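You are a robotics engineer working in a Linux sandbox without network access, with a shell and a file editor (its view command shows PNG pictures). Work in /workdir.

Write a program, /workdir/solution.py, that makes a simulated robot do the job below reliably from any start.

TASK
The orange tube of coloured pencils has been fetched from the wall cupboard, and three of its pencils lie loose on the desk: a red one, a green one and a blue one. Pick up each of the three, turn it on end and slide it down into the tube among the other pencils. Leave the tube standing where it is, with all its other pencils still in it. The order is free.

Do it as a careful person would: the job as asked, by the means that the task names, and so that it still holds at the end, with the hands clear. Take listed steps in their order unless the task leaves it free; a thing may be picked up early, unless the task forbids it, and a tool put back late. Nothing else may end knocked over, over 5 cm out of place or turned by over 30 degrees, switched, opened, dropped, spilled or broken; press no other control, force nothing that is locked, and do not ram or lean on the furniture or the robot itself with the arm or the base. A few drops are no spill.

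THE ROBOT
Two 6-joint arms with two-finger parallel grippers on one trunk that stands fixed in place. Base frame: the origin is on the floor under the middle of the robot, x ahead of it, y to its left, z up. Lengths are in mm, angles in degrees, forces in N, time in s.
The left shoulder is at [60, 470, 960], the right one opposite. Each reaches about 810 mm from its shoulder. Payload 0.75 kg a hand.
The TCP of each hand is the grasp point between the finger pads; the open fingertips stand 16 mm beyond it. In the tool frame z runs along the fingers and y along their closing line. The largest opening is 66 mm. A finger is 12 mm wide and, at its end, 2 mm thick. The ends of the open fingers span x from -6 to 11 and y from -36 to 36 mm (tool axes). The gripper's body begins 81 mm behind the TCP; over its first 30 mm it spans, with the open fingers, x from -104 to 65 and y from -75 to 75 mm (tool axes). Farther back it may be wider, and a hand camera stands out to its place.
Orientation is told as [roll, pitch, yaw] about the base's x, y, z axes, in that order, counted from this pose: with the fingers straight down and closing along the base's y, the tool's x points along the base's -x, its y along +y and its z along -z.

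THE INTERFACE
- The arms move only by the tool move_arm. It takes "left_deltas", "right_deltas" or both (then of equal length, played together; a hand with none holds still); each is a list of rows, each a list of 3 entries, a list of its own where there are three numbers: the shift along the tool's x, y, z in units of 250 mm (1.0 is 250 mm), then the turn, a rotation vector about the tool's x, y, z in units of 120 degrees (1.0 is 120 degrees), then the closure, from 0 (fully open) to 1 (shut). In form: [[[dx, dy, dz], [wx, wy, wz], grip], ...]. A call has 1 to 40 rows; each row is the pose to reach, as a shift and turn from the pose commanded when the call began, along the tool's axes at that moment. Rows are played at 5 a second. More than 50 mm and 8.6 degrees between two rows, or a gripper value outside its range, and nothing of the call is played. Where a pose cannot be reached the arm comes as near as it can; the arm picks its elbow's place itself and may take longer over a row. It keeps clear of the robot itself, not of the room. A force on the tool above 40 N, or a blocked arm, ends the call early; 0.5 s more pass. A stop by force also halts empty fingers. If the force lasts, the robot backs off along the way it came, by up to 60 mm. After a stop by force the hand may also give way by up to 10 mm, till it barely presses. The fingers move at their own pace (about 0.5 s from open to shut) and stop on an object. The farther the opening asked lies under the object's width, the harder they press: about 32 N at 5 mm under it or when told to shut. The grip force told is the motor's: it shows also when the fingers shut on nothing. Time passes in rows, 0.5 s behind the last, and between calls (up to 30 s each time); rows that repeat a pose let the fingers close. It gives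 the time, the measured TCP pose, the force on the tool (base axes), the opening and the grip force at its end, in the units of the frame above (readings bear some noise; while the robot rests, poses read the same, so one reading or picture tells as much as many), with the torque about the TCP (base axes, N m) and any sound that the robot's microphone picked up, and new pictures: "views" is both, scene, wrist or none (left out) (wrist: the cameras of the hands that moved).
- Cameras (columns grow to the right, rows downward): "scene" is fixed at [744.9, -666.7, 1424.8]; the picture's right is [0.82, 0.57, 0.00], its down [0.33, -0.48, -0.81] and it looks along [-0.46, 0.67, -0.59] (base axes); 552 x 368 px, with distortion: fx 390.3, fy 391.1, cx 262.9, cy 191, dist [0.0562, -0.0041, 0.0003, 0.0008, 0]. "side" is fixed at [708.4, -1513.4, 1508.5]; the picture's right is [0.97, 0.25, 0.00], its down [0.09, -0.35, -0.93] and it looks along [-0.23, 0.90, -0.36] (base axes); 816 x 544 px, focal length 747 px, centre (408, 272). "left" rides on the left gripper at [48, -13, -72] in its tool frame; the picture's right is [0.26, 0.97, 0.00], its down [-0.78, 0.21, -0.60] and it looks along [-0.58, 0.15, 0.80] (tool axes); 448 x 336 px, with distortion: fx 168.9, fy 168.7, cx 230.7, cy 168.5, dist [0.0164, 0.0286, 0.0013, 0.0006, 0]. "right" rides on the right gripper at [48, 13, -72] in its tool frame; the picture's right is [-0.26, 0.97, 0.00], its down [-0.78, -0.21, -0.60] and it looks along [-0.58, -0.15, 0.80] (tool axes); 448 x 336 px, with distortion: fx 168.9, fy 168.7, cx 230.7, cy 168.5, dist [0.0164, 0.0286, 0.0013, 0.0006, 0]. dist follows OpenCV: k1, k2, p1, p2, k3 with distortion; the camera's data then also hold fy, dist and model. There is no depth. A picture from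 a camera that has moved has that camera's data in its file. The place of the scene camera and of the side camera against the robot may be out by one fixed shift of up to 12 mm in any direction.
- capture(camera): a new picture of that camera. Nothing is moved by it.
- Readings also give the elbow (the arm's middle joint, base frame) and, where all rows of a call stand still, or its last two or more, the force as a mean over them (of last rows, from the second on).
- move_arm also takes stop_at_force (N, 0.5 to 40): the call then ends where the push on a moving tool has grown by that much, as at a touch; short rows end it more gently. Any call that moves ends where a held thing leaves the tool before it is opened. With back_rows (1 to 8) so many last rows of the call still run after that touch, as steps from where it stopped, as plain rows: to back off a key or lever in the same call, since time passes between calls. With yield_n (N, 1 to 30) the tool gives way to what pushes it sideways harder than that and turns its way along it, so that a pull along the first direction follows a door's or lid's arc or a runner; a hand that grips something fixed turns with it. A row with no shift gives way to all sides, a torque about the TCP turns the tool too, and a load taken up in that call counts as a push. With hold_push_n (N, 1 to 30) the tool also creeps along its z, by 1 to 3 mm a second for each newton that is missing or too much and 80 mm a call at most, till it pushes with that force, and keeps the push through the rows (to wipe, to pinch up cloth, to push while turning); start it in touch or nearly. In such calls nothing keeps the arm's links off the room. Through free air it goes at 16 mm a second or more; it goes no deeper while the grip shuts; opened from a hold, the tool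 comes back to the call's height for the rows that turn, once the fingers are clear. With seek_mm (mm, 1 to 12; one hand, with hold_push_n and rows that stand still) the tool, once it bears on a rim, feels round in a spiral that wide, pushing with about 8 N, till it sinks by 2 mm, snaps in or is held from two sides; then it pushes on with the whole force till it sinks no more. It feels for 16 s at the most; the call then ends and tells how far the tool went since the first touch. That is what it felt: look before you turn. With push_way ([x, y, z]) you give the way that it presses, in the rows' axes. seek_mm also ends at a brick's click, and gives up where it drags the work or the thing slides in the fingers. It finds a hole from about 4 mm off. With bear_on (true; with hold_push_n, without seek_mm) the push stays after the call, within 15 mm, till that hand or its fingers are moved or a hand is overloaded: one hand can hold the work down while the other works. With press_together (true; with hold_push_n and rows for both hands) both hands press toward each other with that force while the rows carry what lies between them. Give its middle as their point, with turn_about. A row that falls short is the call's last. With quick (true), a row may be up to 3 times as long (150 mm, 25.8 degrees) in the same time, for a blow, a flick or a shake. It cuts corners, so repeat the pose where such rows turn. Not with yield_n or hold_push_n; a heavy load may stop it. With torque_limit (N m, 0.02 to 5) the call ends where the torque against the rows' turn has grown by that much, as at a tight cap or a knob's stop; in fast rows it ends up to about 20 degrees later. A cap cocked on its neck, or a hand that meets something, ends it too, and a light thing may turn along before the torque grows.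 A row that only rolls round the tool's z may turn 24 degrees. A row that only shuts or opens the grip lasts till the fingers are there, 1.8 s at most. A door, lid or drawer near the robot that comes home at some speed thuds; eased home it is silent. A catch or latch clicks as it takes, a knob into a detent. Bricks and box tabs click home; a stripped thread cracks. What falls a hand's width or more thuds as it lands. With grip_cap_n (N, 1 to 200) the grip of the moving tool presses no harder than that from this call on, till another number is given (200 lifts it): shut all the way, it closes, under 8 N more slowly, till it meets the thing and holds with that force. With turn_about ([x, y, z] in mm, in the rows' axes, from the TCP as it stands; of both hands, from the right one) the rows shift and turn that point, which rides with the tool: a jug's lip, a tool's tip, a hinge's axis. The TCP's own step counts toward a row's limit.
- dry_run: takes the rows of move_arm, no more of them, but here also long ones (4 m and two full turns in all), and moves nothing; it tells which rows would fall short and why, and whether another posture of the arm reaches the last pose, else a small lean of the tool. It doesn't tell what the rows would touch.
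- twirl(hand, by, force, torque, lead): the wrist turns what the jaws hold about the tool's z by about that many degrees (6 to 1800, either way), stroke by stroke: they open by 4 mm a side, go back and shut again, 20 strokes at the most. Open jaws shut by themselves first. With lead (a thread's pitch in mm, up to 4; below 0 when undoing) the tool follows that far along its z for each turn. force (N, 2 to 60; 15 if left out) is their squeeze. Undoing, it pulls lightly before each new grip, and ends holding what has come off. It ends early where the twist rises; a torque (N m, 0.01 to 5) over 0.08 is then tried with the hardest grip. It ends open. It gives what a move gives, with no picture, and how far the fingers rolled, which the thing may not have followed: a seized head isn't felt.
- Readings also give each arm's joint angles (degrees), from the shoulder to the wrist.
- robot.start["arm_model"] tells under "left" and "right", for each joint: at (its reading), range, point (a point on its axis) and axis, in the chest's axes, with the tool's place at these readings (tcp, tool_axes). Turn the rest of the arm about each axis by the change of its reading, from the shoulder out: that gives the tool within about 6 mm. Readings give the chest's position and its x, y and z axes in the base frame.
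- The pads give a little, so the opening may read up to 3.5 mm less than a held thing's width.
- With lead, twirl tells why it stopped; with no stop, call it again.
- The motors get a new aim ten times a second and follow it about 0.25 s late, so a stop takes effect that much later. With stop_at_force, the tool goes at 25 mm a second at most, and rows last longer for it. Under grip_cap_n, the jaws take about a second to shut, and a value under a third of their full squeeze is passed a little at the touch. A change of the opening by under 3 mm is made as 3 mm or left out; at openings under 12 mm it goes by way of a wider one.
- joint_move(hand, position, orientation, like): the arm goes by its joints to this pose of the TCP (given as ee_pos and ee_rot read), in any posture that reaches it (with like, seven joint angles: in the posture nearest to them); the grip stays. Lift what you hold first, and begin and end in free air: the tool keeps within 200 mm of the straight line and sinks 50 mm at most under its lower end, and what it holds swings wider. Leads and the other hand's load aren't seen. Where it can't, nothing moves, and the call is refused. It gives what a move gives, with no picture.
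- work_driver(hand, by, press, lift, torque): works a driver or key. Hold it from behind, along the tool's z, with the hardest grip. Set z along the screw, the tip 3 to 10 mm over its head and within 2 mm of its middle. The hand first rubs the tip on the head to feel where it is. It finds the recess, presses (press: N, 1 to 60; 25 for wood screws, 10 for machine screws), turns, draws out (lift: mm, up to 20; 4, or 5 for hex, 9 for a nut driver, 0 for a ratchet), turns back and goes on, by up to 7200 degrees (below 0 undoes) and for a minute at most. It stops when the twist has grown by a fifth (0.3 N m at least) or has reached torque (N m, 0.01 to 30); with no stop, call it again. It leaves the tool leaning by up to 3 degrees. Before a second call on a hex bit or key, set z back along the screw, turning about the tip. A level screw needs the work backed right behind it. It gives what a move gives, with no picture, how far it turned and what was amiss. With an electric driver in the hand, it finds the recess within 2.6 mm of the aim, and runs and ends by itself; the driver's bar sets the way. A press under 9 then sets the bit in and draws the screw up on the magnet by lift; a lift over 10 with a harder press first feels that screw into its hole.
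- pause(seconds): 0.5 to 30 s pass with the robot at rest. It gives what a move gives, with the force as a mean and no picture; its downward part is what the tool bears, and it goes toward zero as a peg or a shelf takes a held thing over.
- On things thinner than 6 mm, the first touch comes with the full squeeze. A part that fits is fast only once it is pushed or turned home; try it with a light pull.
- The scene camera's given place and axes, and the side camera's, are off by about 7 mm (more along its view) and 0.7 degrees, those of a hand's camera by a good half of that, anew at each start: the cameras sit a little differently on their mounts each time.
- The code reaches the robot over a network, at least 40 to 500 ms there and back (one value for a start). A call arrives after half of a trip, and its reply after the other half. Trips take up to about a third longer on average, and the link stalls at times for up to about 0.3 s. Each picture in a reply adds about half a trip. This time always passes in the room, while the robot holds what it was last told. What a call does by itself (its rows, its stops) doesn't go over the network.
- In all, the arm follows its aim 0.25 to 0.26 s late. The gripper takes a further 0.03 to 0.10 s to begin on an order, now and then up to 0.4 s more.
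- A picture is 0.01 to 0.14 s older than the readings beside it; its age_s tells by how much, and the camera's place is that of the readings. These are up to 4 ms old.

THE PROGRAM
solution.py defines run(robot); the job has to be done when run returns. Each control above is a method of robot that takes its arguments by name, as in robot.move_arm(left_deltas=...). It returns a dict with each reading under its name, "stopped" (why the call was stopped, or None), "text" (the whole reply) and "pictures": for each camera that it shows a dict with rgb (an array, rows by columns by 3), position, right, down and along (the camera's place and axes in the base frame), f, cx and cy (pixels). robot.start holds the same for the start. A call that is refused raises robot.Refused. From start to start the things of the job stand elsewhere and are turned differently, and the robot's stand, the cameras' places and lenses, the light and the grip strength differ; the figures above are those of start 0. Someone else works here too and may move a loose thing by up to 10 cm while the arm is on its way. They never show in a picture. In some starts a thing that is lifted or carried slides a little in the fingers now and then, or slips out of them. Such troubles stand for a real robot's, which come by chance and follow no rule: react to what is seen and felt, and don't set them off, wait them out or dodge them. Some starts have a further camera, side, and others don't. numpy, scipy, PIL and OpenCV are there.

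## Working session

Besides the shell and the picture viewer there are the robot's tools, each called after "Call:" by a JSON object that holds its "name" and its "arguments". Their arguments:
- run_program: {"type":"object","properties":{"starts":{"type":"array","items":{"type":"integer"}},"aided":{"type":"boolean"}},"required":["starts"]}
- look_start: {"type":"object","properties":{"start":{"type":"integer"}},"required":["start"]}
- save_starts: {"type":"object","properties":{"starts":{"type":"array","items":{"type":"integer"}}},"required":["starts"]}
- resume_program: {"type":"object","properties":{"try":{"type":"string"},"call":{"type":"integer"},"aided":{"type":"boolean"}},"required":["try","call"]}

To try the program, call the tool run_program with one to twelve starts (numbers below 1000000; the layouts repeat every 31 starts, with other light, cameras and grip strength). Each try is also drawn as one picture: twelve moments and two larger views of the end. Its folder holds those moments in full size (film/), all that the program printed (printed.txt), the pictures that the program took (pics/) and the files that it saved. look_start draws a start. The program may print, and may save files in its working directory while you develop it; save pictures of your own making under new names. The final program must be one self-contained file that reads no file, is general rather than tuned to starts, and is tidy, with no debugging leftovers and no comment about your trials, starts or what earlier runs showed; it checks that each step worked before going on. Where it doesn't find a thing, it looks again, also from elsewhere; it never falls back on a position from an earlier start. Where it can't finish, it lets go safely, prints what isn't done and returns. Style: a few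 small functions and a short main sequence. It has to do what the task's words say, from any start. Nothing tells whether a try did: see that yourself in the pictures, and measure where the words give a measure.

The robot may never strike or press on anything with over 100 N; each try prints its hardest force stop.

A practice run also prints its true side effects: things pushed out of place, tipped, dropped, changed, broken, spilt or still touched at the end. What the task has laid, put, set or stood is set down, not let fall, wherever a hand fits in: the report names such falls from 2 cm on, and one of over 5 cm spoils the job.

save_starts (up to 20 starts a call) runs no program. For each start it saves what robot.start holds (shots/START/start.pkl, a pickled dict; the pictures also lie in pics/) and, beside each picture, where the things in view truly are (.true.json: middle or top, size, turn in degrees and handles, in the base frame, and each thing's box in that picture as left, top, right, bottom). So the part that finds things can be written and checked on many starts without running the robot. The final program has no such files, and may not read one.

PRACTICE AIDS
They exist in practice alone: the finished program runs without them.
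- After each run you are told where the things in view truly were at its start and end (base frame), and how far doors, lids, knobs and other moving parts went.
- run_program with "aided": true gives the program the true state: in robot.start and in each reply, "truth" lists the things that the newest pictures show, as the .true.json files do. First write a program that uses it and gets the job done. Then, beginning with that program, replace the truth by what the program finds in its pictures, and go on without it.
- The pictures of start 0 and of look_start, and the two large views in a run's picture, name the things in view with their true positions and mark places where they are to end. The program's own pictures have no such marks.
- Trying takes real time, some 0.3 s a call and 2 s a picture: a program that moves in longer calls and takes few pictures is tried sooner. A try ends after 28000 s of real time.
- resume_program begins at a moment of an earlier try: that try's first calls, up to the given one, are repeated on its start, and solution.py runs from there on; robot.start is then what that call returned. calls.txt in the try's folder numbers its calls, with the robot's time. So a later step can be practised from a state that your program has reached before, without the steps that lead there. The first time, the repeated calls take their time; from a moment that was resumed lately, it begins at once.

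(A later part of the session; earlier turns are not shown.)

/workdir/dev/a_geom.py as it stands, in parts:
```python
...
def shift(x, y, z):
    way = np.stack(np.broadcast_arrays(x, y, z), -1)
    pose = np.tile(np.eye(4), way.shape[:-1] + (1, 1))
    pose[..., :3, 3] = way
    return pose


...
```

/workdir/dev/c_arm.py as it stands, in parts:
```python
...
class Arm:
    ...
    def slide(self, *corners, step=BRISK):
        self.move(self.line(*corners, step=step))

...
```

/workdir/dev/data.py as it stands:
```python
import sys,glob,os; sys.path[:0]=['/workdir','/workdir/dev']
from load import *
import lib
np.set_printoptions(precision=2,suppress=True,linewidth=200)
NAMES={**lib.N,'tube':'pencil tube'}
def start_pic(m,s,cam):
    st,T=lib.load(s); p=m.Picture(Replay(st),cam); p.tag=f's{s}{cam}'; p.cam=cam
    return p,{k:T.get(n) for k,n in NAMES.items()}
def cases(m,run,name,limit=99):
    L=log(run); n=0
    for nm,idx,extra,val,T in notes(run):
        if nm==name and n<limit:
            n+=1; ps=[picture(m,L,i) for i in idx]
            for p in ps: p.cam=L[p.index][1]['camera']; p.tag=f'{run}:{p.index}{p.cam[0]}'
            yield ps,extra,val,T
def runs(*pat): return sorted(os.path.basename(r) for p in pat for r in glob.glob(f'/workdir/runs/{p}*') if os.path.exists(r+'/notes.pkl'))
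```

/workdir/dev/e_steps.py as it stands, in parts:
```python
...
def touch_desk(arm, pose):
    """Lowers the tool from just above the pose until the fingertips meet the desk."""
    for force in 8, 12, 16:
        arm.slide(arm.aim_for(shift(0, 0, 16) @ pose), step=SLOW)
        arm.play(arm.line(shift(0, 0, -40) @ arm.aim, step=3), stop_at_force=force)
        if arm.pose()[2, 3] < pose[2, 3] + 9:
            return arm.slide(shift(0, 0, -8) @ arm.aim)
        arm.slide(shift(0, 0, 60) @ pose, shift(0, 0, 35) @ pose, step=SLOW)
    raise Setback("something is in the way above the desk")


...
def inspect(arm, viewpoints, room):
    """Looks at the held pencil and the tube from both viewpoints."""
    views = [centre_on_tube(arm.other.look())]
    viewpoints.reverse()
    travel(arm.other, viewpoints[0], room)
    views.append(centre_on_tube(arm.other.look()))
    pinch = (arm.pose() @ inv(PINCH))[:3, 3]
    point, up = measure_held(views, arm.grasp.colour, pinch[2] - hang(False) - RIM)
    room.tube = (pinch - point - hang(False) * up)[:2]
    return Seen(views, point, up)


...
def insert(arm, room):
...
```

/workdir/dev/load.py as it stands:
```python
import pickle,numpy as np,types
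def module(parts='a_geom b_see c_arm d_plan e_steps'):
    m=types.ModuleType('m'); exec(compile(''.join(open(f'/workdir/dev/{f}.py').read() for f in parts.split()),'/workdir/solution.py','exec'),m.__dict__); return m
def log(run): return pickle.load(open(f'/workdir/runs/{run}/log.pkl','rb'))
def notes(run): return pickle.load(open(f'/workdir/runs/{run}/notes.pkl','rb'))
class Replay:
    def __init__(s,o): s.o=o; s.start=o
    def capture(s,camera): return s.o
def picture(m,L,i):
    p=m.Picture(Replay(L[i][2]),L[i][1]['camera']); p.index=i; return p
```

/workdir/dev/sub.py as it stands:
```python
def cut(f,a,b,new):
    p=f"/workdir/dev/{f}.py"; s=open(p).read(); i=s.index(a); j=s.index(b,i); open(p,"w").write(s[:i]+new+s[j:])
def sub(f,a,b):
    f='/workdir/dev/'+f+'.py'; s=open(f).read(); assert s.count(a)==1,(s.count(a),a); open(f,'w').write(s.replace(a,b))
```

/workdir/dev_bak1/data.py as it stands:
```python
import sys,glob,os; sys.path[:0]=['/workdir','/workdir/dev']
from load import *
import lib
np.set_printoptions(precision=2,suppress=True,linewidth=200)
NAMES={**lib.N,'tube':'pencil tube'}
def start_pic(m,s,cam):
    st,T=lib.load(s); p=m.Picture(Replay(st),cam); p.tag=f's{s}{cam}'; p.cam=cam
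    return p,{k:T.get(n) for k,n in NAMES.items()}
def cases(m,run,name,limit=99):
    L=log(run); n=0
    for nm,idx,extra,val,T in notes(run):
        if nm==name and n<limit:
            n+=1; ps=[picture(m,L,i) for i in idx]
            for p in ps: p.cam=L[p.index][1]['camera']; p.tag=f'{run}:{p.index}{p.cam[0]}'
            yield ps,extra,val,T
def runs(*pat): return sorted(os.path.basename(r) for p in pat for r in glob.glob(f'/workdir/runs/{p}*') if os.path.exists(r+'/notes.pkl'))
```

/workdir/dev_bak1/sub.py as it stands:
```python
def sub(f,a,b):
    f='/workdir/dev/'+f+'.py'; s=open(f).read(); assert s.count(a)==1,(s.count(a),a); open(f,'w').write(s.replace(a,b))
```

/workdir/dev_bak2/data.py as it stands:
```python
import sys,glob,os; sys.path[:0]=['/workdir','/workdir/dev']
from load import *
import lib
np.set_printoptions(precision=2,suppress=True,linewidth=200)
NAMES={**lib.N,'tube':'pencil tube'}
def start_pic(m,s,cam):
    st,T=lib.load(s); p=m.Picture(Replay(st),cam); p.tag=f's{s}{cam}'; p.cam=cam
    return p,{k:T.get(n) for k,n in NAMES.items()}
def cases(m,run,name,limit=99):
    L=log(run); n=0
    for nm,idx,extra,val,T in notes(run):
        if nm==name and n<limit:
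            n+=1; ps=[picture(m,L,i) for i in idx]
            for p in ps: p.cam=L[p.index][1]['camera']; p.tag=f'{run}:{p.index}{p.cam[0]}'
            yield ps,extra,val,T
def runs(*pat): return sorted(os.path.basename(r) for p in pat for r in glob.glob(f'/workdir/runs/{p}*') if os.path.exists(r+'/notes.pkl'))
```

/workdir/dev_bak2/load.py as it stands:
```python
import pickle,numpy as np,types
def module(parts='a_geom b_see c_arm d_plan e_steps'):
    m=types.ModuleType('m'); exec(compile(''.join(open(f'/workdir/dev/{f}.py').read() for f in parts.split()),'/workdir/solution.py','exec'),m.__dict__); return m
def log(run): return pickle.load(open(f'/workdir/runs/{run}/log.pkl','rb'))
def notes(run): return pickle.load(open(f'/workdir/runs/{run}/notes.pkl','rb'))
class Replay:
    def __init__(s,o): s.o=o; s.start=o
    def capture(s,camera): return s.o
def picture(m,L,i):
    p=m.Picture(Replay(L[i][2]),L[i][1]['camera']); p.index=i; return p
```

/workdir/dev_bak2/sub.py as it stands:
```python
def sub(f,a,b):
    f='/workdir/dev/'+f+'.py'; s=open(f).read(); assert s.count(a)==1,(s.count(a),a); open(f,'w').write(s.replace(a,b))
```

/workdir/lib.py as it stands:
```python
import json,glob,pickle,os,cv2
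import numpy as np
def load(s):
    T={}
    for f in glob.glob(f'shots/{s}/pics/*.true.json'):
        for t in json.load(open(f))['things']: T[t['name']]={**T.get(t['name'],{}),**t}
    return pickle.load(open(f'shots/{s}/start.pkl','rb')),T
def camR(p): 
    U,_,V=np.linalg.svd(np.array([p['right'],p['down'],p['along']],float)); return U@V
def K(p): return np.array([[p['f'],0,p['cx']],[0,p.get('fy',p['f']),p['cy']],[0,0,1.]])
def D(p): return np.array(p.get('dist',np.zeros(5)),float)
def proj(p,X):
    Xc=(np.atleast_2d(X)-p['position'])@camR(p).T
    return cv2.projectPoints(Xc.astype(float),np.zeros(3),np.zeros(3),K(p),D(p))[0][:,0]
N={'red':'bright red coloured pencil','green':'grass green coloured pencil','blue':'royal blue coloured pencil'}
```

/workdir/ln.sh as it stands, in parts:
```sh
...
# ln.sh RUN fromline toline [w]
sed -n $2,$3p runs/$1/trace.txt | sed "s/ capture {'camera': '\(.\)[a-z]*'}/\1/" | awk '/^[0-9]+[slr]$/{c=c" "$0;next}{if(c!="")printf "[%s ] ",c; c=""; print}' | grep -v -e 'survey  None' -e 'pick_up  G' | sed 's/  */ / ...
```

Call:
{"name": "run_program", "arguments": {"starts": [99,111,118,137,139,141,144,146,150,153], "aided": true}}

```text
start 99: the program ran to its end; ended at 485 s after 279 calls; force stops 0; side effects: none; picture: runs/015_start99/film.png
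truly, at the start (base frame, mm): bright red coloured pencil middle [435.0, 215.0, 753.0], turned 90.0 degrees; pencil tube middle [454.0, -5.0, 833.0], turned 42.0 degrees; grass green coloured pencil middle [485.0, -154.0, 753.0], turned 90.0 degrees; royal blue coloured pencil middle [405.0, -285.0, 753.0], turned 90.0 degrees; peach coloured pencil middle [446.0, 4.0, 840.0], turned 132.0 degrees; lilac coloured pencil middle [455.0, 7.0, 841.0], turned 87.0 degrees; teal coloured pencil middle [459.0, 15.0, 840.0], turned 76.0 degrees; navy blue coloured pencil middle [463.0, 3.0, 839.0], turned 42.0 degrees; mint coloured pencil middle [462.0, -14.0, 841.0], turned -48.0 degrees; dark green coloured pencil middle [466.0, -6.0, 840.0], turned -3.0 degrees; sky blue coloured pencil middle [457.0, -26.0, 841.0], turned -81.0 degrees; lemon yellow coloured pencil middle [472.0, 6.0, 839.0], turned 31.0 degrees; beige coloured pencil middle [471.0, -18.0, 841.0], turned -36.0 degrees
truly, at the end (base frame, mm): bright red coloured pencil middle [455.0, -8.0, 841.0], turned -21.0 degrees; pencil tube middle [454.0, -5.0, 833.0], turned 42.0 degrees; grass green coloured pencil middle [464.0, -1.0, 841.0], turned 84.0 degrees; royal blue coloured pencil middle [456.0, 0.0, 841.0], turned 25.0 degrees; glue bottle middle [370.0, 685.0, 1108.0], turned 0.0 degrees; fan rotor middle [374.0, -522.0, 838.0], turned to -0.0 degrees (shut 0.0, open 360.0); desk fan middle [377.0, -522.0, 809.0], turned -90.0 degrees; snack pouch middle [458.0, 687.0, 1128.0], turned 0.0 degrees; lamp head middle [710.0, 446.0, 1206.0], turned to 0.0 degrees (shut 0.0, open 60.0); lid middle [616.0, 505.0, 923.0], turned -90.0 degrees
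truly, parts that move: lamp head turns from 0 (shut) to 60 (open) degrees: 0 at the start, 0 to 0 on the way, 0 at the end; fan rotor turns from 0 (shut) to 360 (open) degrees: -0 at the start, -0 to -0 on the way, -0 at the end; enter key slides from 0 (shut) to 3 (open) mm: -0 at the start, -0 to -0 on the way, -0 at the end; desk drawer slides from 0 (shut) to 320 (open) mm: 0 at the start, 0 to 0 on the way, 0 at the end; laptop lid turns from 0 (shut) to 114 (open) degrees: 114 at the start, 114 to 114 on the way, 114 at the end; laptop power button slides from 0 (shut) to 2 (open) mm: -0 at the start, -0 to -0 on the way, -0 at the end; left mouse button slides from 0 (shut) to 1 (open) mm: -0 at the start, -0 to -0 on the way, -0 at the end; phone stand plate turns from 0 (shut) to 50 (open) degrees: -0 at the start, -0 to -0 on the way, -0 at the end
the right arm was stopped on its way
the blue pencil is not seen over the tube
the blue pencil is not seen over the tube
the blue pencil is not where it was
no pencil is in sight and within reach
no pencil is in sight and within reach
no pencil is in sight and within reach
no pencil is in sight and within reach
no pencil is in sight and within reach
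no pencil is in sight and within reach
Not done: the blue pencil has not been seen to go into the tube.

start 111: the program ran to its end; ended at 533 s after 445 calls; force stops 20, the hardest at 69 N; side effects: none; picture: runs/015_start111/film.png
truly, at the start (base frame, mm): bright red coloured pencil middle [385.0, 265.0, 753.0], turned 90.0 degrees; pencil tube middle [417.0, 93.0, 833.0], turned -90.0 degrees; grass green coloured pencil middle [435.0, -104.0, 753.0], turned 90.0 degrees; royal blue coloured pencil middle [355.0, -235.0, 753.0], turned 90.0 degrees; dark green coloured pencil middle [409.0, 85.0, 840.0], turned -134.0 degrees; ochre coloured pencil middle [425.0, 101.0, 841.0], turned 46.0 degrees; peach coloured pencil middle [429.0, 93.0, 840.0], turned 1.0 degrees; teal coloured pencil middle [429.0, 75.0, 840.0], turned -56.0 degrees
truly, at the end (base frame, mm): bright red coloured pencil middle [422.0, 84.0, 841.0], turned -89.0 degrees; pencil tube middle [417.0, 93.0, 833.0], turned -90.0 degrees; grass green coloured pencil middle [399.0, -147.0, 753.0], turned 83.0 degrees; royal blue coloured pencil middle [417.0, 89.0, 841.0], turned 79.0 degrees; fan rotor middle [324.0, -472.0, 838.0], turned to -0.0 degrees (shut 0.0, open 360.0); desk fan middle [327.0, -472.0, 809.0], turned -90.0 degrees; lamp head middle [660.0, 496.0, 1206.0], turned to 0.0 degrees (shut 0.0, open 60.0); lid middle [320.0, 735.0, 1161.0], turned 0.0 degrees; lid middle [566.0, 555.0, 923.0], turned -90.0 degrees; glue bottle middle [320.0, 735.0, 1108.0], turned 0.0 degrees
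truly, parts that move: lamp head turns from 0 (shut) to 60 (open) degrees: 0 at the start, 0 to 0 on the way, 0 at the end; fan rotor turns from 0 (shut) to 360 (open) degrees: -0 at the start, -0 to -0 on the way, -0 at the end; enter key slides from 0 (shut) to 3 (open) mm: -0 at the start, -0 to -0 on the way, -0 at the end; desk drawer slides from 0 (shut) to 320 (open) mm: 0 at the start, 0 to 0 on the way, 0 at the end; space key slides from 0 (shut) to 3 (open) mm: -0 at the start, -0 to -0 on the way, -0 at the end; laptop lid turns from 0 (shut) to 114 (open) degrees: 114 at the start, 114 to 114 on the way, 114 at the end; laptop power button slides from 0 (shut) to 2 (open) mm: -0 at the start, -0 to -0 on the way, -0 at the end; left mouse button slides from 0 (shut) to 1 (open) mm: -0 at the start, -0 to -0 on the way, -0 at the end
the fingers missed the red pencil
the fingers missed the red pencil
the fingers missed the red pencil
the fingers missed the red pencil
the fingers missed the red pencil
the fingers missed the red pencil
the fingers missed the red pencil
the fingers missed the red pencil
the fingers missed the red pencil
the fingers missed the red pencil
the fingers missed the red pencil
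the fingers missed the red pencil
the fingers missed the red pencil
the fingers missed the red pencil
the fingers missed the red pencil
the fingers missed the red pencil
the fingers missed the blue pencil
the fingers missed the green pencil
Not done: the green pencil has not been seen to go into the tube.

start 118: the program ran to its end; ended at 429 s after 247 calls; force stops 1, the hardest at 40 N; side effects: none; picture: runs/015_start118/film.png
truly, at the start (base frame, mm): bright red coloured pencil middle [435.0, 265.0, 753.0], turned 90.0 degrees; pencil tube middle [502.0, 45.0, 833.0], turned 84.0 degrees; grass green coloured pencil middle [485.0, -104.0, 753.0], turned 90.0 degrees; royal blue coloured pencil middle [405.0, -235.0, 753.0], turned 90.0 degrees; lilac coloured pencil middle [494.0, 54.0, 841.0], turned 130.0 degrees; navy blue coloured pencil middle [503.0, 57.0, 839.0], turned 85.0 degrees; lemon yellow coloured pencil middle [508.0, 65.0, 839.0], turned 73.0 degrees; mint coloured pencil middle [514.0, 44.0, 841.0], turned -5.0 degrees; fan rotor middle [374.0, -472.0, 838.0], turned to -0.0 degrees (shut 0.0, open 360.0); desk fan middle [377.0, -472.0, 809.0], turned -90.0 degrees
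truly, at the end (base frame, mm): bright red coloured pencil middle [499.0, 47.0, 841.0], turned -107.0 degrees; pencil tube middle [502.0, 45.0, 833.0], turned 84.0 degrees; grass green coloured pencil middle [505.0, 51.0, 841.0], turned -148.0 degrees; royal blue coloured pencil middle [509.0, 43.0, 841.0], turned 100.0 degrees; fan rotor middle [374.0, -472.0, 838.0], turned to -0.0 degrees (shut 0.0, open 360.0); desk fan middle [377.0, -472.0, 809.0], turned -90.0 degrees; lid middle [370.0, 735.0, 1161.0], turned 0.0 degrees; glue bottle middle [370.0, 735.0, 1108.0], turned 0.0 degrees
truly, parts that move: fan rotor turns from 0 (shut) to 360 (open) degrees: -0 at the start, -0 to -0 on the way, -0 at the end; enter key slides from 0 (shut) to 3 (open) mm: -0 at the start, -0 to -0 on the way, -0 at the end; lamp head turns from 0 (shut) to 60 (open) degrees: 0 at the start, 0 to 0 on the way, 0 at the end; desk drawer slides from 0 (shut) to 320 (open) mm: 0 at the start, 0 to 0 on the way, 0 at the end; laptop lid turns from 0 (shut) to 114 (open) degrees: 114 at the start, 114 to 114 on the way, 114 at the end; laptop power button slides from 0 (shut) to 2 (open) mm: -0 at the start, -0 to -0 on the way, -0 at the end; left mouse button slides from 0 (shut) to 1 (open) mm: -0 at the start, -0 to -0 on the way, -0 at the end; phone stand plate turns from 0 (shut) to 50 (open) degrees: -0 at the start, -0 to -0 on the way, -0 at the end
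the fingers missed the red pencil
the right arm was stopped on its way
the right arm was stopped on its way
the green pencil is not seen over the tube
the pencil cannot be set upright over the tube

start 137: the program ran to its end; ended at 374 s after 210 calls; force stops 0; side effects: none; picture: runs/015_start137/film.png
truly, at the start (base frame, mm): bright red coloured pencil middle [435.0, 215.0, 753.0], turned 90.0 degrees; pencil tube middle [475.0, -4.0, 833.0], turned -56.0 degrees; grass green coloured pencil middle [485.0, -154.0, 753.0], turned 90.0 degrees; royal blue coloured pencil middle [405.0, -285.0, 753.0], turned 90.0 degrees; sky blue coloured pencil middle [454.0, -4.0, 841.0], turned -180.0 degrees; grey coloured pencil middle [467.0, 15.0, 841.0], turned 113.0 degrees; lime green coloured pencil middle [455.0, -12.0, 840.0], turned -157.0 degrees; magenta coloured pencil middle [468.0, 6.0, 840.0], turned 124.0 degrees; beige coloured pencil middle [460.0, -19.0, 841.0], turned -135.0 degrees; mint coloured pencil middle [465.0, -11.0, 841.0], turned -146.0 degrees; ochre coloured pencil middle [477.0, 7.0, 841.0], turned 79.0 degrees; dark green coloured pencil middle [473.0, -16.0, 840.0], turned -101.0 degrees; peach coloured pencil middle [485.0, 3.0, 840.0], turned 34.0 degrees; bright orange coloured pencil middle [475.0, -25.0, 840.0], turned -90.0 degrees; lilac coloured pencil middle [487.0, -6.0, 841.0], turned -11.0 degrees; navy blue coloured pencil middle [482.0, -14.0, 839.0], turned -56.0 degrees
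truly, at the end (base frame, mm): bright red coloured pencil middle [487.0, -18.0, 841.0], turned -99.0 degrees; pencil tube middle [475.0, -4.0, 833.0], turned -56.0 degrees; grass green coloured pencil middle [472.0, -7.0, 841.0], turned -20.0 degrees; royal blue coloured pencil middle [477.0, -1.0, 841.0], turned 101.0 degrees; lid middle [370.0, 685.0, 1161.0], turned 0.0 degrees; glue bottle middle [370.0, 685.0, 1108.0], turned 0.0 degrees; fan rotor middle [374.0, -522.0, 838.0], turned to -0.0 degrees (shut 0.0, open 360.0); desk fan middle [377.0, -522.0, 809.0], turned -90.0 degrees; snack pouch middle [458.0, 687.0, 1128.0], turned 0.0 degrees; lamp head middle [710.0, 446.0, 1206.0], turned to 0.0 degrees (shut 0.0, open 60.0); lid middle [616.0, 505.0, 923.0], turned -90.0 degrees
truly, parts that move: fan rotor turns from 0 (shut) to 360 (open) degrees: -0 at the start, -0 to -0 on the way, -0 at the end; lamp head turns from 0 (shut) to 60 (open) degrees: 0 at the start, 0 to 0 on the way, 0 at the end; enter key slides from 0 (shut) to 3 (open) mm: -0 at the start, -0 to -0 on the way, -0 at the end; laptop lid turns from 0 (shut) to 114 (open) degrees: 114 at the start, 114 to 114 on the way, 114 at the end; bear charm turns from 0 (shut) to 70 (open) degrees: -0 at the start, -0 to -0 on the way, -0 at the end; left mouse button slides from 0 (shut) to 1 (open) mm: -0 at the start, -0 to -0 on the way, -0 at the end
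the right arm was stopped on its way
the right arm was stopped on its way
the right arm was stopped on its way

start 139: the program ran to its end; ended at 286 s after 172 calls; force stops 1, the hardest at 40 N; side effects: none; picture: runs/015_start139/film.png
truly, at the start (base frame, mm): bright red coloured pencil middle [385.0, 215.0, 753.0], turned 90.0 degrees; pencil tube middle [426.0, 26.0, 833.0], turned -175.0 degrees; grass green coloured pencil middle [435.0, -154.0, 753.0], turned 90.0 degrees; royal blue coloured pencil middle [355.0, -285.0, 753.0], turned 90.0 degrees; bright orange coloured pencil middle [407.0, 36.0, 840.0], turned 151.0 degrees; lemon yellow coloured pencil middle [405.0, 28.0, 839.0], turned 174.0 degrees; beige coloured pencil middle [420.0, 46.0, 841.0], turned 106.0 degrees; dark green coloured pencil middle [417.0, 34.0, 840.0], turned 140.0 degrees; mint coloured pencil middle [425.0, 38.0, 841.0], turned 95.0 degrees; ochre coloured pencil middle [435.0, 18.0, 841.0], turned -40.0 degrees; magenta coloured pencil middle [438.0, 27.0, 840.0], turned 5.0 degrees; grey coloured pencil middle [447.0, 24.0, 841.0], turned -6.0 degrees; fan rotor middle [324.0, -522.0, 838.0], turned to -0.0 degrees (shut 0.0, open 360.0); desk fan middle [327.0, -522.0, 809.0], turned -90.0 degrees
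truly, at the end (base frame, mm): bright red coloured pencil middle [418.0, 28.0, 841.0], turned -109.0 degrees; pencil tube middle [426.0, 26.0, 833.0], turned -175.0 degrees; grass green coloured pencil middle [425.0, 14.0, 841.0], turned 41.0 degrees; royal blue coloured pencil middle [429.0, 29.0, 841.0], turned 78.0 degrees; lid middle [320.0, 685.0, 1161.0], turned 0.0 degrees; lamp head middle [660.0, 446.0, 1206.0], turned to 0.0 degrees (shut 0.0, open 60.0); fan rotor middle [324.0, -522.0, 838.0], turned to -0.0 degrees (shut 0.0, open 360.0); glue bottle middle [320.0, 685.0, 1108.0], turned 0.0 degrees; snack pouch middle [408.0, 687.0, 1128.0], turned 0.0 degrees; lid middle [566.0, 505.0, 923.0], turned -90.0 degrees; desk fan middle [327.0, -522.0, 809.0], turned -90.0 degrees
truly, parts that move: fan rotor turns from 0 (shut) to 360 (open) degrees: -0 at the start, -0 to -0 on the way, -0 at the end; lamp head turns from 0 (shut) to 60 (open) degrees: 0 at the start, 0 to 0 on the way, 0 at the end; enter key slides from 0 (shut) to 3 (open) mm: -0 at the start, -0 to -0 on the way, -0 at the end; desk drawer slides from 0 (shut) to 320 (open) mm: 0 at the start, 0 to 0 on the way, 0 at the end; space key slides from 0 (shut) to 3 (open) mm: -0 at the start, -0 to -0 on the way, -0 at the end; laptop lid turns from 0 (shut) to 114 (open) degrees: 114 at the start, 114 to 114 on the way, 114 at the end; left mouse button slides from 0 (shut) to 1 (open) mm: -0 at the start, -0 to -0 on the way, -0 at the end; phone stand plate turns from 0 (shut) to 50 (open) degrees: -0 at the start, -0 to -0 on the way, -0 at the end
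the fingers missed the red pencil

start 141: the program ran to its end; ended at 320 s after 164 calls; force stops 0; side effects: none; picture: runs/015_start141/film.png
truly, at the start (base frame, mm): bright red coloured pencil middle [385.0, 215.0, 753.0], turned 90.0 degrees; pencil tube middle [457.0, 20.0, 833.0], turned -165.0 degrees; grass green coloured pencil middle [435.0, -154.0, 753.0], turned 90.0 degrees; royal blue coloured pencil middle [355.0, -285.0, 753.0], turned 90.0 degrees; bright orange coloured pencil middle [437.0, 27.0, 840.0], turned 161.0 degrees; beige coloured pencil middle [448.0, 39.0, 841.0], turned 116.0 degrees; lemon yellow coloured pencil middle [436.0, 19.0, 839.0], turned -176.0 degrees; dark green coloured pencil middle [447.0, 26.0, 840.0], turned 150.0 degrees; mint coloured pencil middle [454.0, 31.0, 841.0], turned 105.0 degrees; navy blue coloured pencil middle [446.0, 17.0, 839.0], turned -165.0 degrees; teal coloured pencil middle [443.0, 4.0, 840.0], turned -131.0 degrees; lilac coloured pencil middle [451.0, 10.0, 841.0], turned -120.0 degrees; magenta coloured pencil middle [468.0, 23.0, 840.0], turned 15.0 degrees; ochre coloured pencil middle [467.0, 14.0, 841.0], turned -30.0 degrees; dark purple coloured pencil middle [458.0, -1.0, 840.0], turned -86.0 degrees; grey coloured pencil middle [478.0, 21.0, 841.0], turned 4.0 degrees
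truly, at the end (base frame, mm): bright red coloured pencil middle [463.0, 22.0, 841.0], turned -98.0 degrees; pencil tube middle [457.0, 20.0, 833.0], turned -165.0 degrees; grass green coloured pencil middle [451.0, 21.0, 841.0], turned 55.0 degrees; royal blue coloured pencil middle [455.0, 15.0, 841.0], turned 80.0 degrees; fan rotor middle [324.0, -522.0, 838.0], turned to -0.0 degrees (shut 0.0, open 360.0); glue bottle middle [320.0, 685.0, 1108.0], turned 0.0 degrees; lamp head middle [660.0, 446.0, 1206.0], turned to 0.0 degrees (shut 0.0, open 60.0); desk fan middle [327.0, -522.0, 809.0], turned -90.0 degrees; snack pouch middle [408.0, 687.0, 1128.0], turned 0.0 degrees; lid middle [566.0, 505.0, 923.0], turned -90.0 degrees; beige coloured pencil middle [448.0, 39.0, 841.0], turned 116.0 degrees; mint coloured pencil middle [454.0, 31.0, 841.0], turned 105.0 degrees; lemon yellow coloured pencil middle [436.0, 19.0, 839.0], turned -178.0 degrees
truly, parts that move: lamp head turns from 0 (shut) to 60 (open) degrees: 0 at the start, 0 to 0 on the way, 0 at the end; fan rotor turns from 0 (shut) to 360 (open) degrees: -0 at the start, -0 to -0 on the way, -0 at the end; enter key slides from 0 (shut) to 3 (open) mm: -0 at the start, -0 to -0 on the way, -0 at the end; laptop lid turns from 0 (shut) to 114 (open) degrees: 114 at the start, 114 to 114 on the way, 114 at the end; laptop power button slides from 0 (shut) to 2 (open) mm: -0 at the start, -0 to -0 on the way, -0 at the end; left mouse button slides from 0 (shut) to 1 (open) mm: -0 at the start, -0 to -0 on the way, -0 at the end; bear charm turns from 0 (shut) to 70 (open) degrees: -0 at the start, -0 to -0 on the way, -0 at the end

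start 144: the program ran to its end; ended at 307 s after 202 calls; force stops 4, the hardest at 59 N; side effects: none; picture: runs/015_start144/film.png
truly, at the start (base frame, mm): bright red coloured pencil middle [385.0, 265.0, 753.0], turned 90.0 degrees; pencil tube middle [339.0, 90.0, 833.0], turned -54.0 degrees; grass green coloured pencil middle [435.0, -104.0, 753.0], turned 90.0 degrees; royal blue coloured pencil middle [355.0, -235.0, 753.0], turned 90.0 degrees; sky blue coloured pencil middle [318.0, 89.0, 841.0], turned -178.0 degrees; white coloured pencil middle [324.0, 104.0, 840.0], turned 137.0 degrees; grey coloured pencil middle [330.0, 109.0, 841.0], turned 114.0 degrees; dark red coloured pencil middle [319.0, 97.0, 839.0], turned 159.0 degrees; lime green coloured pencil middle [320.0, 81.0, 840.0], turned -156.0 degrees; magenta coloured pencil middle [332.0, 100.0, 840.0], turned 126.0 degrees; beige coloured pencil middle [324.0, 75.0, 841.0], turned -133.0 degrees; mint coloured pencil middle [329.0, 83.0, 841.0], turned -144.0 degrees; light brown coloured pencil middle [327.0, 92.0, 839.0], turned 171.0 degrees; ochre coloured pencil middle [341.0, 102.0, 841.0], turned 81.0 degrees; black coloured pencil middle [338.0, 111.0, 840.0], turned 92.0 degrees; dark brown coloured pencil middle [346.0, 110.0, 841.0], turned 69.0 degrees
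truly, at the end (base frame, mm): bright red coloured pencil middle [334.0, 87.0, 841.0], turned -138.0 degrees; pencil tube middle [339.0, 90.0, 833.0], turned -54.0 degrees; grass green coloured pencil middle [337.0, 103.0, 841.0], turned 87.0 degrees; royal blue coloured pencil middle [344.0, 91.0, 841.0], turned 85.0 degrees; fan rotor middle [324.0, -472.0, 838.0], turned to -0.0 degrees (shut 0.0, open 360.0); grey coloured pencil middle [327.0, 109.0, 841.0], turned 115.0 degrees; magenta coloured pencil middle [329.0, 99.0, 840.0], turned 126.0 degrees; desk fan middle [327.0, -472.0, 809.0], turned -90.0 degrees; sky blue coloured pencil middle [318.0, 89.0, 841.0], turned -177.0 degrees; mint coloured pencil middle [328.0, 82.0, 841.0], turned -144.0 degrees; dark green coloured pencil middle [337.0, 78.0, 840.0], turned -99.0 degrees; navy blue coloured pencil middle [345.0, 81.0, 839.0], turned -54.0 degrees; lamp head middle [660.0, 496.0, 1206.0], turned to 0.0 degrees (shut 0.0, open 60.0); bear charm middle [319.0, 569.0, 1479.0], turned to -0.0 degrees (shut 0.0, open 70.0); lid middle [566.0, 555.0, 923.0], turned -90.0 degrees; lid middle [320.0, 735.0, 1161.0], turned 0.0 degrees
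truly, parts that move: fan rotor turns from 0 (shut) to 360 (open) degrees: -0 at the start, -0 to -0 on the way, -0 at the end; enter key slides from 0 (shut) to 3 (open) mm: -0 at the start, -0 to -0 on the way, -0 at the end; desk drawer slides from 0 (shut) to 320 (open) mm: 0 at the start, 0 to 0 on the way, 0 at the end; lamp head turns from 0 (shut) to 60 (open) degrees: 0 at the start, 0 to 0 on the way, 0 at the end; bear charm turns from 0 (shut) to 70 (open) degrees: -0 at the start, -0 to -0 on the way, -0 at the end; laptop power button slides from 0 (shut) to 2 (open) mm: -0 at the start, -0 to -0 on the way, -0 at the end; left mouse button slides from 0 (shut) to 1 (open) mm: -0 at the start, -0 to -0 on the way, -0 at the end; laptop lid turns from 0 (shut) to 114 (open) degrees: 114 at the start, 114 to 114 on the way, 114 at the end
the fingers missed the red pencil
the left arm was stopped on its way
the fingers missed the red pencil

start 146: the program ran to its end; ended at 213 s after 129 calls; force stops 0; side effects: none; picture: runs/015_start146/film.png
truly, at the start (base frame, mm): bright red coloured pencil middle [435.0, 165.0, 753.0], turned 90.0 degrees; pencil tube middle [369.0, -28.0, 833.0], turned 119.0 degrees; grass green coloured pencil middle [485.0, -204.0, 753.0], turned 90.0 degrees; royal blue coloured pencil middle [405.0, -335.0, 753.0], turned 90.0 degrees; teal coloured pencil middle [350.0, -18.0, 840.0], turned 153.0 degrees; lemon yellow coloured pencil middle [363.0, -8.0, 839.0], turned 108.0 degrees; bright orange coloured pencil middle [371.0, -7.0, 840.0], turned 85.0 degrees; lilac coloured pencil middle [358.0, -25.0, 841.0], turned 164.0 degrees; navy blue coloured pencil middle [363.0, -18.0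, 839.0], turned 119.0 degrees; dark purple coloured pencil middle [349.0, -34.0, 840.0], turned -162.0 degrees; dark green coloured pencil middle [372.0, -17.0, 840.0], turned 74.0 degrees; peach coloured pencil middle [359.0, -34.0, 840.0], turned -151.0 degrees; beige coloured pencil middle [385.0, -14.0, 841.0], turned 40.0 degrees; mint coloured pencil middle [379.0, -22.0, 841.0], turned 29.0 degrees; light pink coloured pencil middle [353.0, -42.0, 839.0], turned -140.0 degrees; ochre coloured pencil middle [366.0, -39.0, 841.0], turned -106.0 degrees
truly, at the end (base frame, mm): bright red coloured pencil middle [374.0, -27.0, 841.0], turned -86.0 degrees; pencil tube middle [369.0, -28.0, 833.0], turned 119.0 degrees; grass green coloured pencil middle [372.0, -35.0, 841.0], turned 97.0 degrees; royal blue coloured pencil middle [366.0, -24.0, 841.0], turned 95.0 degrees; lid middle [370.0, 635.0, 1161.0], turned 0.0 degrees; glue bottle middle [370.0, 635.0, 1108.0], turned 0.0 degrees; snack pouch middle [458.0, 637.0, 1128.0], turned 0.0 degrees; lamp head middle [710.0, 396.0, 1206.0], turned to 0.0 degrees (shut 0.0, open 60.0); lid middle [616.0, 455.0, 923.0], turned -90.0 degrees; ochre coloured pencil middle [366.0, -39.0, 841.0], turned -106.0 degrees; dark purple coloured pencil middle [349.0, -34.0, 840.0], turned -162.0 degrees; peach coloured pencil middle [359.0, -34.0, 840.0], turned -151.0 degrees; fan rotor middle [374.0, -572.0, 838.0], turned to -0.0 degrees (shut 0.0, open 360.0); teal coloured pencil middle [350.0, -18.0, 840.0], turned 153.0 degrees; mint coloured pencil middle [380.0, -22.0, 841.0], turned 29.0 degrees; dark green coloured pencil middle [372.0, -17.0, 840.0], turned 74.0 degrees
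truly, parts that move: lamp head turns from 0 (shut) to 60 (open) degrees: 0 at the start, 0 to 0 on the way, 0 at the end; fan rotor turns from 0 (shut) to 360 (open) degrees: -0 at the start, -0 to -0 on the way, -0 at the end; enter key slides from 0 (shut) to 3 (open) mm: -0 at the start, -0 to -0 on the way, -0 at the end; desk drawer slides from 0 (shut) to 320 (open) mm: 0 at the start, 0 to 0 on the way, 0 at the end; left mouse button slides from 0 (shut) to 1 (open) mm: -0 at the start, -0 to -0 on the way, -0 at the end; laptop power button slides from 0 (shut) to 2 (open) mm: -0 at the start, -0 to -0 on the way, -0 at the end; laptop lid turns from 0 (shut) to 114 (open) degrees: 114 at the start, 114 to 114 on the way, 114 at the end

start 150: the program ran to its end; ended at 266 s after 153 calls; force stops 0; side effects: none; picture: runs/015_start150/film.png
truly, at the start (base frame, mm): bright red coloured pencil middle [435.0, 215.0, 753.0], turned 90.0 degrees; pencil tube middle [413.0, 40.0, 833.0], turned -52.0 degrees; grass green coloured pencil middle [485.0, -154.0, 753.0], turned 90.0 degrees; royal blue coloured pencil middle [405.0, -285.0, 753.0], turned 90.0 degrees; sky blue coloured pencil middle [392.0, 38.0, 841.0], turned -176.0 degrees; white coloured pencil middle [397.0, 54.0, 840.0], turned 139.0 degrees; dark red coloured pencil middle [393.0, 47.0, 839.0], turned 162.0 degrees; grey coloured pencil middle [403.0, 59.0, 841.0], turned 117.0 degrees; lime green coloured pencil middle [394.0, 30.0, 840.0], turned -153.0 degrees; magenta coloured pencil middle [406.0, 49.0, 840.0], turned 128.0 degrees; light brown coloured pencil middle [401.0, 41.0, 839.0], turned 173.0 degrees; beige coloured pencil middle [399.0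, 24.0, 841.0], turned -131.0 degrees; mint coloured pencil middle [404.0, 33.0, 841.0], turned -142.0 degrees; black coloured pencil middle [411.0, 61.0, 840.0], turned 94.0 degrees; ochre coloured pencil middle [414.0, 52.0, 841.0], turned 83.0 degrees; dark brown coloured pencil middle [420.0, 60.0, 841.0], turned 72.0 degrees
truly, at the end (base frame, mm): bright red coloured pencil middle [410.0, 43.0, 841.0], turned -96.0 degrees; pencil tube middle [413.0, 40.0, 833.0], turned -52.0 degrees; grass green coloured pencil middle [415.0, 36.0, 841.0], turned 68.0 degrees; royal blue coloured pencil middle [418.0, 51.0, 841.0], turned 79.0 degrees; lid middle [370.0, 685.0, 1161.0], turned 0.0 degrees; glue bottle middle [370.0, 685.0, 1108.0], turned 0.0 degrees; fan rotor middle [374.0, -522.0, 838.0], turned to -0.0 degrees (shut 0.0, open 360.0); desk fan middle [377.0, -522.0, 809.0], turned -90.0 degrees; ochre coloured pencil middle [412.0, 54.0, 842.0], turned 83.0 degrees; snack pouch middle [458.0, 687.0, 1128.0], turned 0.0 degrees; peach coloured pencil middle [426.0, 49.0, 840.0], turned 17.0 degrees; mint coloured pencil middle [404.0, 33.0, 841.0], turned -142.0 degrees; beige coloured pencil middle [399.0, 24.0, 841.0], turned -131.0 degrees; dark green coloured pencil middle [412.0, 28.0, 840.0], turned -97.0 degrees; lamp head middle [710.0, 446.0, 1206.0], turned to 0.0 degrees (shut 0.0, open 60.0); teal coloured pencil middle [433.0, 33.0, 840.0], turned -18.0 degrees
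truly, parts that move: fan rotor turns from 0 (shut) to 360 (open) degrees: -0 at the start, -0 to -0 on the way, -0 at the end; lamp head turns from 0 (shut) to 60 (open) degrees: 0 at the start, 0 to 0 on the way, 0 at the end; enter key slides from 0 (shut) to 3 (open) mm: -0 at the start, -0 to -0 on the way, -0 at the end; desk drawer slides from 0 (shut) to 320 (open) mm: 0 at the start, 0 to 0 on the way, 0 at the end; laptop lid turns from 0 (shut) to 114 (open) degrees: 114 at the start, 114 to 114 on the way, 114 at the end; laptop power button slides from 0 (shut) to 2 (open) mm: -0 at the start, -0 to -0 on the way, -0 at the end; left mouse button slides from 0 (shut) to 1 (open) mm: -0 at the start, -0 to -0 on the way, -0 at the end; fan button slides from 0 (shut) to 2 (open) mm: -0 at the start, -0 to -0 on the way, -0 at the end

start 153: the program ran to its end; ended at 268 s after 153 calls; force stops 0; side effects: none; picture: runs/015_start153/film.png
truly, at the start (base frame, mm): bright red coloured pencil middle [385.0, 265.0, 753.0], turned 90.0 degrees; pencil tube middle [437.0, 62.0, 833.0], turned -24.0 degrees; grass green coloured pencil middle [435.0, -104.0, 753.0], turned 90.0 degrees; royal blue coloured pencil middle [355.0, -235.0, 753.0], turned 90.0 degrees; peach coloured pencil middle [442.0, 73.0, 840.0], turned 66.0 degrees
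truly, at the end (base frame, mm): bright red coloured pencil middle [441.0, 70.0, 841.0], turned -75.0 degrees; pencil tube middle [437.0, 62.0, 833.0], turned -24.0 degrees; grass green coloured pencil middle [440.0, 51.0, 841.0], turned 83.0 degrees; royal blue coloured pencil middle [434.0, 67.0, 841.0], turned 87.0 degrees; fan rotor middle [324.0, -472.0, 838.0], turned to -0.0 degrees (shut 0.0, open 360.0); desk fan middle [327.0, -472.0, 809.0], turned -90.0 degrees; lamp head middle [660.0, 496.0, 1206.0], turned to 0.0 degrees (shut 0.0, open 60.0); dark purple coloured pencil middle [449.0, 80.0, 840.0], turned 54.0 degrees; beige coloured pencil middle [433.0, 49.0, 841.0], turned -98.0 degrees; lid middle [320.0, 735.0, 1161.0], turned 0.0 degrees; lid middle [566.0, 555.0, 923.0], turned -90.0 degrees; glue bottle middle [320.0, 735.0, 1108.0], turned 0.0 degrees
truly, parts that move: lamp head turns from 0 (shut) to 60 (open) degrees: 0 at the start, 0 to 0 on the way, 0 at the end; fan rotor turns from 0 (shut) to 360 (open) degrees: -0 at the start, -0 to -0 on the way, -0 at the end; enter key slides from 0 (shut) to 3 (open) mm: -0 at the start, -0 to -0 on the way, -0 at the end; desk drawer slides from 0 (shut) to 320 (open) mm: 0 at the start, 0 to 0 on the way, 0 at the end; laptop lid turns from 0 (shut) to 114 (open) degrees: 114 at the start, 114 to 114 on the way, 114 at the end; left mouse button slides from 0 (shut) to 1 (open) mm: -0 at the start, -0 to -0 on the way, -0 at the end; fan button slides from 0 (shut) to 2 (open) mm: -0 at the start, -0 to -0 on the way, -0 at the end; phone stand plate turns from 0 (shut) to 50 (open) degrees: -0 at the start, -0 to -0 on the way, -0 at the end
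```

```bash
cd /workdir; grep -h -e " rows 8 " -A3 runs/015_start111/trace.txt | head -9 | sed 's/  */ /g;s/, /,/g' | cut -c1-210; grep -h "stopped" runs/015_start{144,139,118}/trace.txt | grep -v "rows 8" | sed 's/  */ /g;s/, /,/g' | cut -c1-180; python - <<'E'
import sys; sys.path.insert(0,'/workdir/dev')
from data import *
for r in runs('013','014','015'):
    L=log(r); s=''
    for i,(nm,k,o) in enumerate(L):
        if 'stop_at_force' in k and len(s)<110:
            h='left' if 'left_deltas' in k else 'right'
            if o[h+'_width']>20:
                j=i+(2 if r[:3]=='015' else 1); p=L[j][2]
                s+=f" {o[h+'_ee_pos'][2]-750:.0f}{p[h+'_ee_pos'][2]-o[h+'_ee_pos'][2]:+.0f}/F{p[h+'_ft_force'][2]:.0f}"
    print(r[2:],s)
E
```

```text
14 t 15.2 l 14 rows 8 [385.1,329.5,767.4] [-0.1,-10.1,-88.9] F [-7.5,3.4,2.5] w 33.2 stopped in row 7 (left hand): the force on the tool changed by as much as was asked; the c err [-3. -2.1 29.4] 1.0deg q [-18 
15 t 16.0 l 1 rows [385.6,329.6,767.5] [0.1,-10.2,-89.0] F [-13.4,6.4,19.9] w 33.9 err [0.5 0.1 8.1] 0.2deg q [-18 34 111 -18 32 86]
16 t 16.8 l 2 rows [381.7,329.2,766.9] [-0.8,-10.0,-88.6] F [-2.6,0.4,1.3] w 14.0 stopped in row 1 (left hand): the force on the tool passed its limit at 49 N (the readings err [-3.4 -0.3 7.5] 0.7deg q [-18 34 
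17 t 18.0 l 2 rows [381.8,329.2,767.4] [-0.9,-10.2,-88.5] F [-0.6,-0.4,0.2] w 33.2 err [0.1 0. 0.5] 0.2deg q [-18 34 112 -18 33 86]
--
32 t 34.5 l 14 rows 8 [385.2,327.0,769.2] [0.0,-20.4,-89.1] F [-4.4,1.5,2.0] w 32.9 stopped in row 7 (left hand): the force on the tool changed by as much as was asked; the c err [-3. -0.1 31. ] 0.8deg q [-13 3
33 t 35.3 l 1 rows [385.8,326.7,769.6] [0.4,-20.5,-89.7] F [-10.4,4.1,18.6] w 33.9 err [ 0.6 -0.3 8.4] 0.6deg q [-13 35 113 -39 33 110]
34 t 36.1 l 2 rows [381.5,327.1,769.1] [-0.4,-20.3,-89.3] F [-2.7,1.2,0.7] w 19.6 stopped in row 1 (left hand): the force on the tool passed its limit at 61 N (the readings err [-3.7 0.1 7.9] 0.5deg q [-13 35 1
35 t 37.3 l 2 rows [380.4,326.9,769.7] [-0.7,-20.5,-89.8] F [-2.7,0.4,1.3] w 32.5 err [-1.1 -0.2 0.6] 0.7deg q [-13 34 114 -38 34 110]
14 t 15.5 l 2 rows [379.9,326.5,769.1] [0.0,-10.3,-89.3] F [5.2,-2.0,-1.0] w 28.8 stopped in row 1 (left hand): the force on the tool passed its limit at 53 N (the readings err [-1
30 t 34.8 l 2 rows [374.4,329.6,770.0] [-0.5,-20.2,-88.5] F [-1.7,-1.0,-1.1] w 8.6 stopped in row 1 (left hand): the force on the tool passed its limit at 40 N (the readings err [-
31 t 36.9 l 7 rows [373.1,333.0,900.7] [-2.0,-19.8,-88.5] F [0.5,0.2,2.0] w 0.0 stopped in row 6 (left hand): the held thing left the tool; the commanded pose is now the err [ -5. 
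 pick_up SETBACK the left arm was stopped on its way
47 t 54.8 l 2 rows [357.3,344.6,769.0] [0.4,-10.0,-88.2] F [3.3,-1.2,-0.8] w 28.6 stopped in row 1 (left hand): the force on the tool passed its limit at 59 N (the readings err [-1
63 t 73.7 l 2 rows [350.5,346.7,768.3] [-0.6,-10.0,-88.0] F [-3.3,0.7,-0.1] w 6.2 stopped in row 1 (left hand): the force on the tool passed its limit at 40 N (the readings err [ 1
15 t 21.6 l 14 rows 12 [383.3,279.3,766.6] [0.0,-10.2,-94.3] F [-1.4,1.4,3.3] w 32.5 stopped in row 8 (left hand): the force on the tool changed by as much as was asked; the c err 
17 t 23.4 l 2 rows [384.7,278.2,766.9] [0.6,-10.4,-93.9] F [3.4,-2.3,-1.1] w 19.9 stopped in row 1 (left hand): the force on the tool passed its limit at 40 N (the readings err [ 1
14 t 17.0 l 2 rows [432.5,327.5,766.8] [0.8,-11.0,-90.9] F [1.5,-0.4,-0.9] w 26.2 stopped in row 1 (left hand): the force on the tool passed its limit at 40 N (the readings err [ 1
73 t 119.1 r 7 rows [400.5,-181.0,881.3] [-1.4,-1.4,-90.7] F [5.8,4.9,2.7] w 0.0 stopped in row 5 (right hand): the held thing left the tool; the commanded pose is now the err [ -5
 pick_up SETBACK the right arm was stopped on its way
132 t 220.4 r 7 rows [481.4,-165.1,923.3] [1.8,-9.3,90.2] F [-3.9,-2.7,-1.2] w 0.0 stopped in row 7 (right hand): the held thing left the tool; the commanded pose is now the err [ 
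 pick_up SETBACK the right arm was stopped on its way
3_start0  16+0/F1 17+0/F-1 26+34/F5 18+0/F1 17+0/F-0
3_start30  16-0/F-1 20+0/F0 15+0/F-0 19+0/F1 16-0/F-1
3_start4  17+0/F0 17+0/F-0 17+0/F0 21+0/F1 19+0/F1 16+0/F1 16-0/F1 17+0/F-0
3_start5  18+0/F-0 16+0/F-1 19+0/F1 16+0/F1
3_start8  19+1/F2 19-0/F1 19+0/F1 16+0/F1 16+0/F1 16+0/F0 16+0/F0
3_start9  17+0/F-0 14+0/F0 14+0/F1 15+0/F1
4_start100  17+0/F1 17+0/F0 22+0/F0 17+0/F-1
4_start103  17+0/F0 16+0/F-0 21+3/F1 18+0/F-1 16+0/F-0
4_start104  18+0/F-0 16+0/F-0 16+0/F-0
4_start105  18-0/F0 18+0/F-0 18+0/F-1 17+1/F0 18-0/F-0
4_start111  17+0/F-0 15-0/F-0 15+0/F0 15+0/F-0
4_start112  20-0/F-0 19-0/F-0 17+0/F1 16+0/F-0 20-0/F0
4_start118  17+0/F-0 15+0/F0 16+0/F-0 17+0/F-1
4_start121  22+0/F-0 22+0/F1 15+0/F-0 16+0/F-1 20-0/F-1
4_start94  16+0/F-0 18+0/F0 18+0/F1 17+0/F0
4_start96  21+0/F2 16+0/F0 21+0/F1 18+0/F1 21+0/F-1
4_start98  18+0/F0 16+0/F1 17+0/F0 20-0/F0
4_start99  14+0/F0 18-0/F1 15+0/F1 15+0/F-1 15+0/F0 15+0/F-0 15+0/F-0 15+0/F-0
5_start111  17-0/F1 19-0/F1 19+0/F-1 20+0/F0 19+1/F-0 19+1/F3 18-0/F2 19+0/F1 19+0/F1 19-0/F-2 19+0/F-1 18-0/F2 18+0/F-1 18-0/F-0
5_start118  17+0/F-1 17-0/F11 15-0/F11 15-0/F10 15+0/F7 15-0/F8 17+0/F5 17-0/F9
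5_start137  16+0/F9 16-1/F9 17-0/F6 17-0/F8 16-0/F5 17-0/F7 16-0/F9
5_start139  27+4/F6 17+0/F-1 17-0/F10 16-0/F9 17+0/F9 16+0/F9
5_start141  17-0/F10 17-0/F11 21-1/F8 17-1/F9
5_start144  19+0/F-1 20+0/F-1 19+0/F-1 18+0/F-0 17-0/F10 18+0/F9 17-0/F7
5_start146  18-0/F11 17-0/F10 15-0/F5
5_start150  18-0/F9 16-0/F10 18-0/F4 17-0/F7
5_start153  17-0/F15 15+0/F11 20-0/F8 15+0/F6
5_start99  14-0/F9 18-0/F9 15-0/F7 18-0/F10 15+0/F6 15+0/F9
```

```bash
cd /workdir && python - <<'E'
import sys; sys.path.insert(0,'/workdir/dev')
from sub import *
sub('e_steps','            return arm.slide(shift(0, 0, -8) @ arm.aim)\n','            return\n')
E
for s in 99 118; do grep -n -e SETBACK -e choose_grasp -e measure_held -e "left the" -e let_go runs/015_start$s/trace.txt | grep -v -e 'insert SET' -e 'pick_up SET' -e 'no pencil is' | sed 's/  */ /g;s/, /,/g;s/ cpu [0-9.]*//;s/\.0,/,/g;s/\.0\]/]/g;s/measure_held//' | cut -c1-105 | grep -v -e red | head -20; grep -B3 "held SETBACK" runs/015_start$s/trace.txt | grep capture | cut -d' ' -f1 | tr '\n' ' '; done; grep -n "find_pencil blue <.*841" runs/015_start99/trace.txt | head -3 | cut -c1-100
```

```text
67: let_go None
79: choose_grasp G(0.2 right blue pt=False lean=10 t2)
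95:65 t 123.6 r 7 rows [407.8,-223.6,938.5] [-1.2,-11,-89.6] F [-5.4,-4.6,-1.9] w 0.0 stopped in row 7 (r
99: let_go None
110: choose_grasp G(0.3 right blue pt=False lean=0 t2)
135:  SETBACK the blue pencil is not seen over the tube
151:  SETBACK the blue pencil is not seen over the tube
168: let_go None
180: choose_grasp G(0.2 right blue pt=False lean=10 t2)
205:  blue ([ -9.4 -26.1 48.2] [0.012 0.021 1. ]) [5.3,6.4] TRUE [446,-29,1057] 179 [454,-5] 0
211:  blue ([ 5.9 9.5 39.4] [-0.016 0.019 1. ]) [6.3,5.2] TRUE [461,1,1042] 179 [454,-5] 0
220:  blue ([ 9.3 6. -1.7] [-0.015 0.032 0.999]) [5.2,6.4] TRUE [462,0,1000] 179 [454,-5] 0
231: let_go None
243: choose_grasp G(3.3 right green pt=True lean=10 t0)
269: let_go None
281: choose_grasp G(0.4 right green pt=False lean=0 t2)
306:  green ([ 0.2 -10. 49.5] [0.009 0.018 1. ]) [5.6,5.2] TRUE [455,-13,1058] 179 [454,-5] 0
312:  green ([ 9.9 1.5 34.5] [-0.001 0.01 1. ]) [5.1,5.7] TRUE [463,-1,1040] 180 [454,-5] 0
321:  green ([ 9.7 3.9 -0.4] [-0.011 0.011 1. ]) [5.8,5.4] TRUE [463,-1,1003] 179 [454,-5] 0
332: let_go None
88 90 97 99 85: let_go None
97: choose_grasp G(1.2 right blue pt=False lean=0 t2)
110:73 t 119.1 r 7 rows [400.5,-181,881.3] [-1.4,-1.4,-90.7] F [5.8,4.9,2.7] w 0.0 stopped in row 5 (righ
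114: let_go None
125: choose_grasp G(1.2 right blue pt=False lean=0 t2)
147:  blue ([ 0.5 -11.6 53.8] [-0.004 0.028 1. ]) [6.5,6.3] TRUE [502,36,1058] 179 [502,45] 0
153:  blue ([10.6 -0. 34.4] [-0.004 0.011 1. ]) [6.2,6.6] TRUE [511,45,1036] 180 [502,45] 0
162:  blue ([ 9.1 1.1 -4.5] [0.002 0.006 1. ]) [6.4,6.2] TRUE [511,45,999] 180 [502,45] 0
173: let_go None
185: choose_grasp G(5.2 right green pt=True lean=10 t0)
198:132 t 220.4 r 7 rows [481.4,-165.1,923.3] [1.8,-9.3,90.2] F [-3.9,-2.7,-1.2] w 0.0 stopped in row 7 (
202: let_go None
213: choose_grasp G(4.9 right green pt=True lean=10 t0)
236: let_go None
248: choose_grasp G(1.4 left green pt=False lean=20 t2)
270:  SETBACK the green pencil is not seen over the tube
286:  green ([ 27.6 -101.3 100.8] [-0.132 0.565 0.815]) [5.5,5.7] TRUE [518,-4,1077] 146 [502,45] 0
292:  green ([-4.7 18.6 -5.6] [ 0.047 -0.042 0.998]) [5.8,5.3] TRUE [504,59,1001] 176 [502,45] 0
293: line_up SETBACK the pencil cannot be set upright over the tube
310: let_go None
175 177 241:    find_pencil blue <[ 658.5 -109.2  753.5] hd 174>   cpu 0.07 TRUE [460.0, -2.0, 841.0] 173
279:    find_pencil blue <[ 659.7 -110.7  753.5] hd 173>   cpu 0.06 TRUE [460.0, -2.0, 841.0] 173
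342:    find_pencil blue <[ 659.6 -109.   753.5] hd 174>   cpu 0.08 TRUE [456.0, 0.0, 841.0] 171
```

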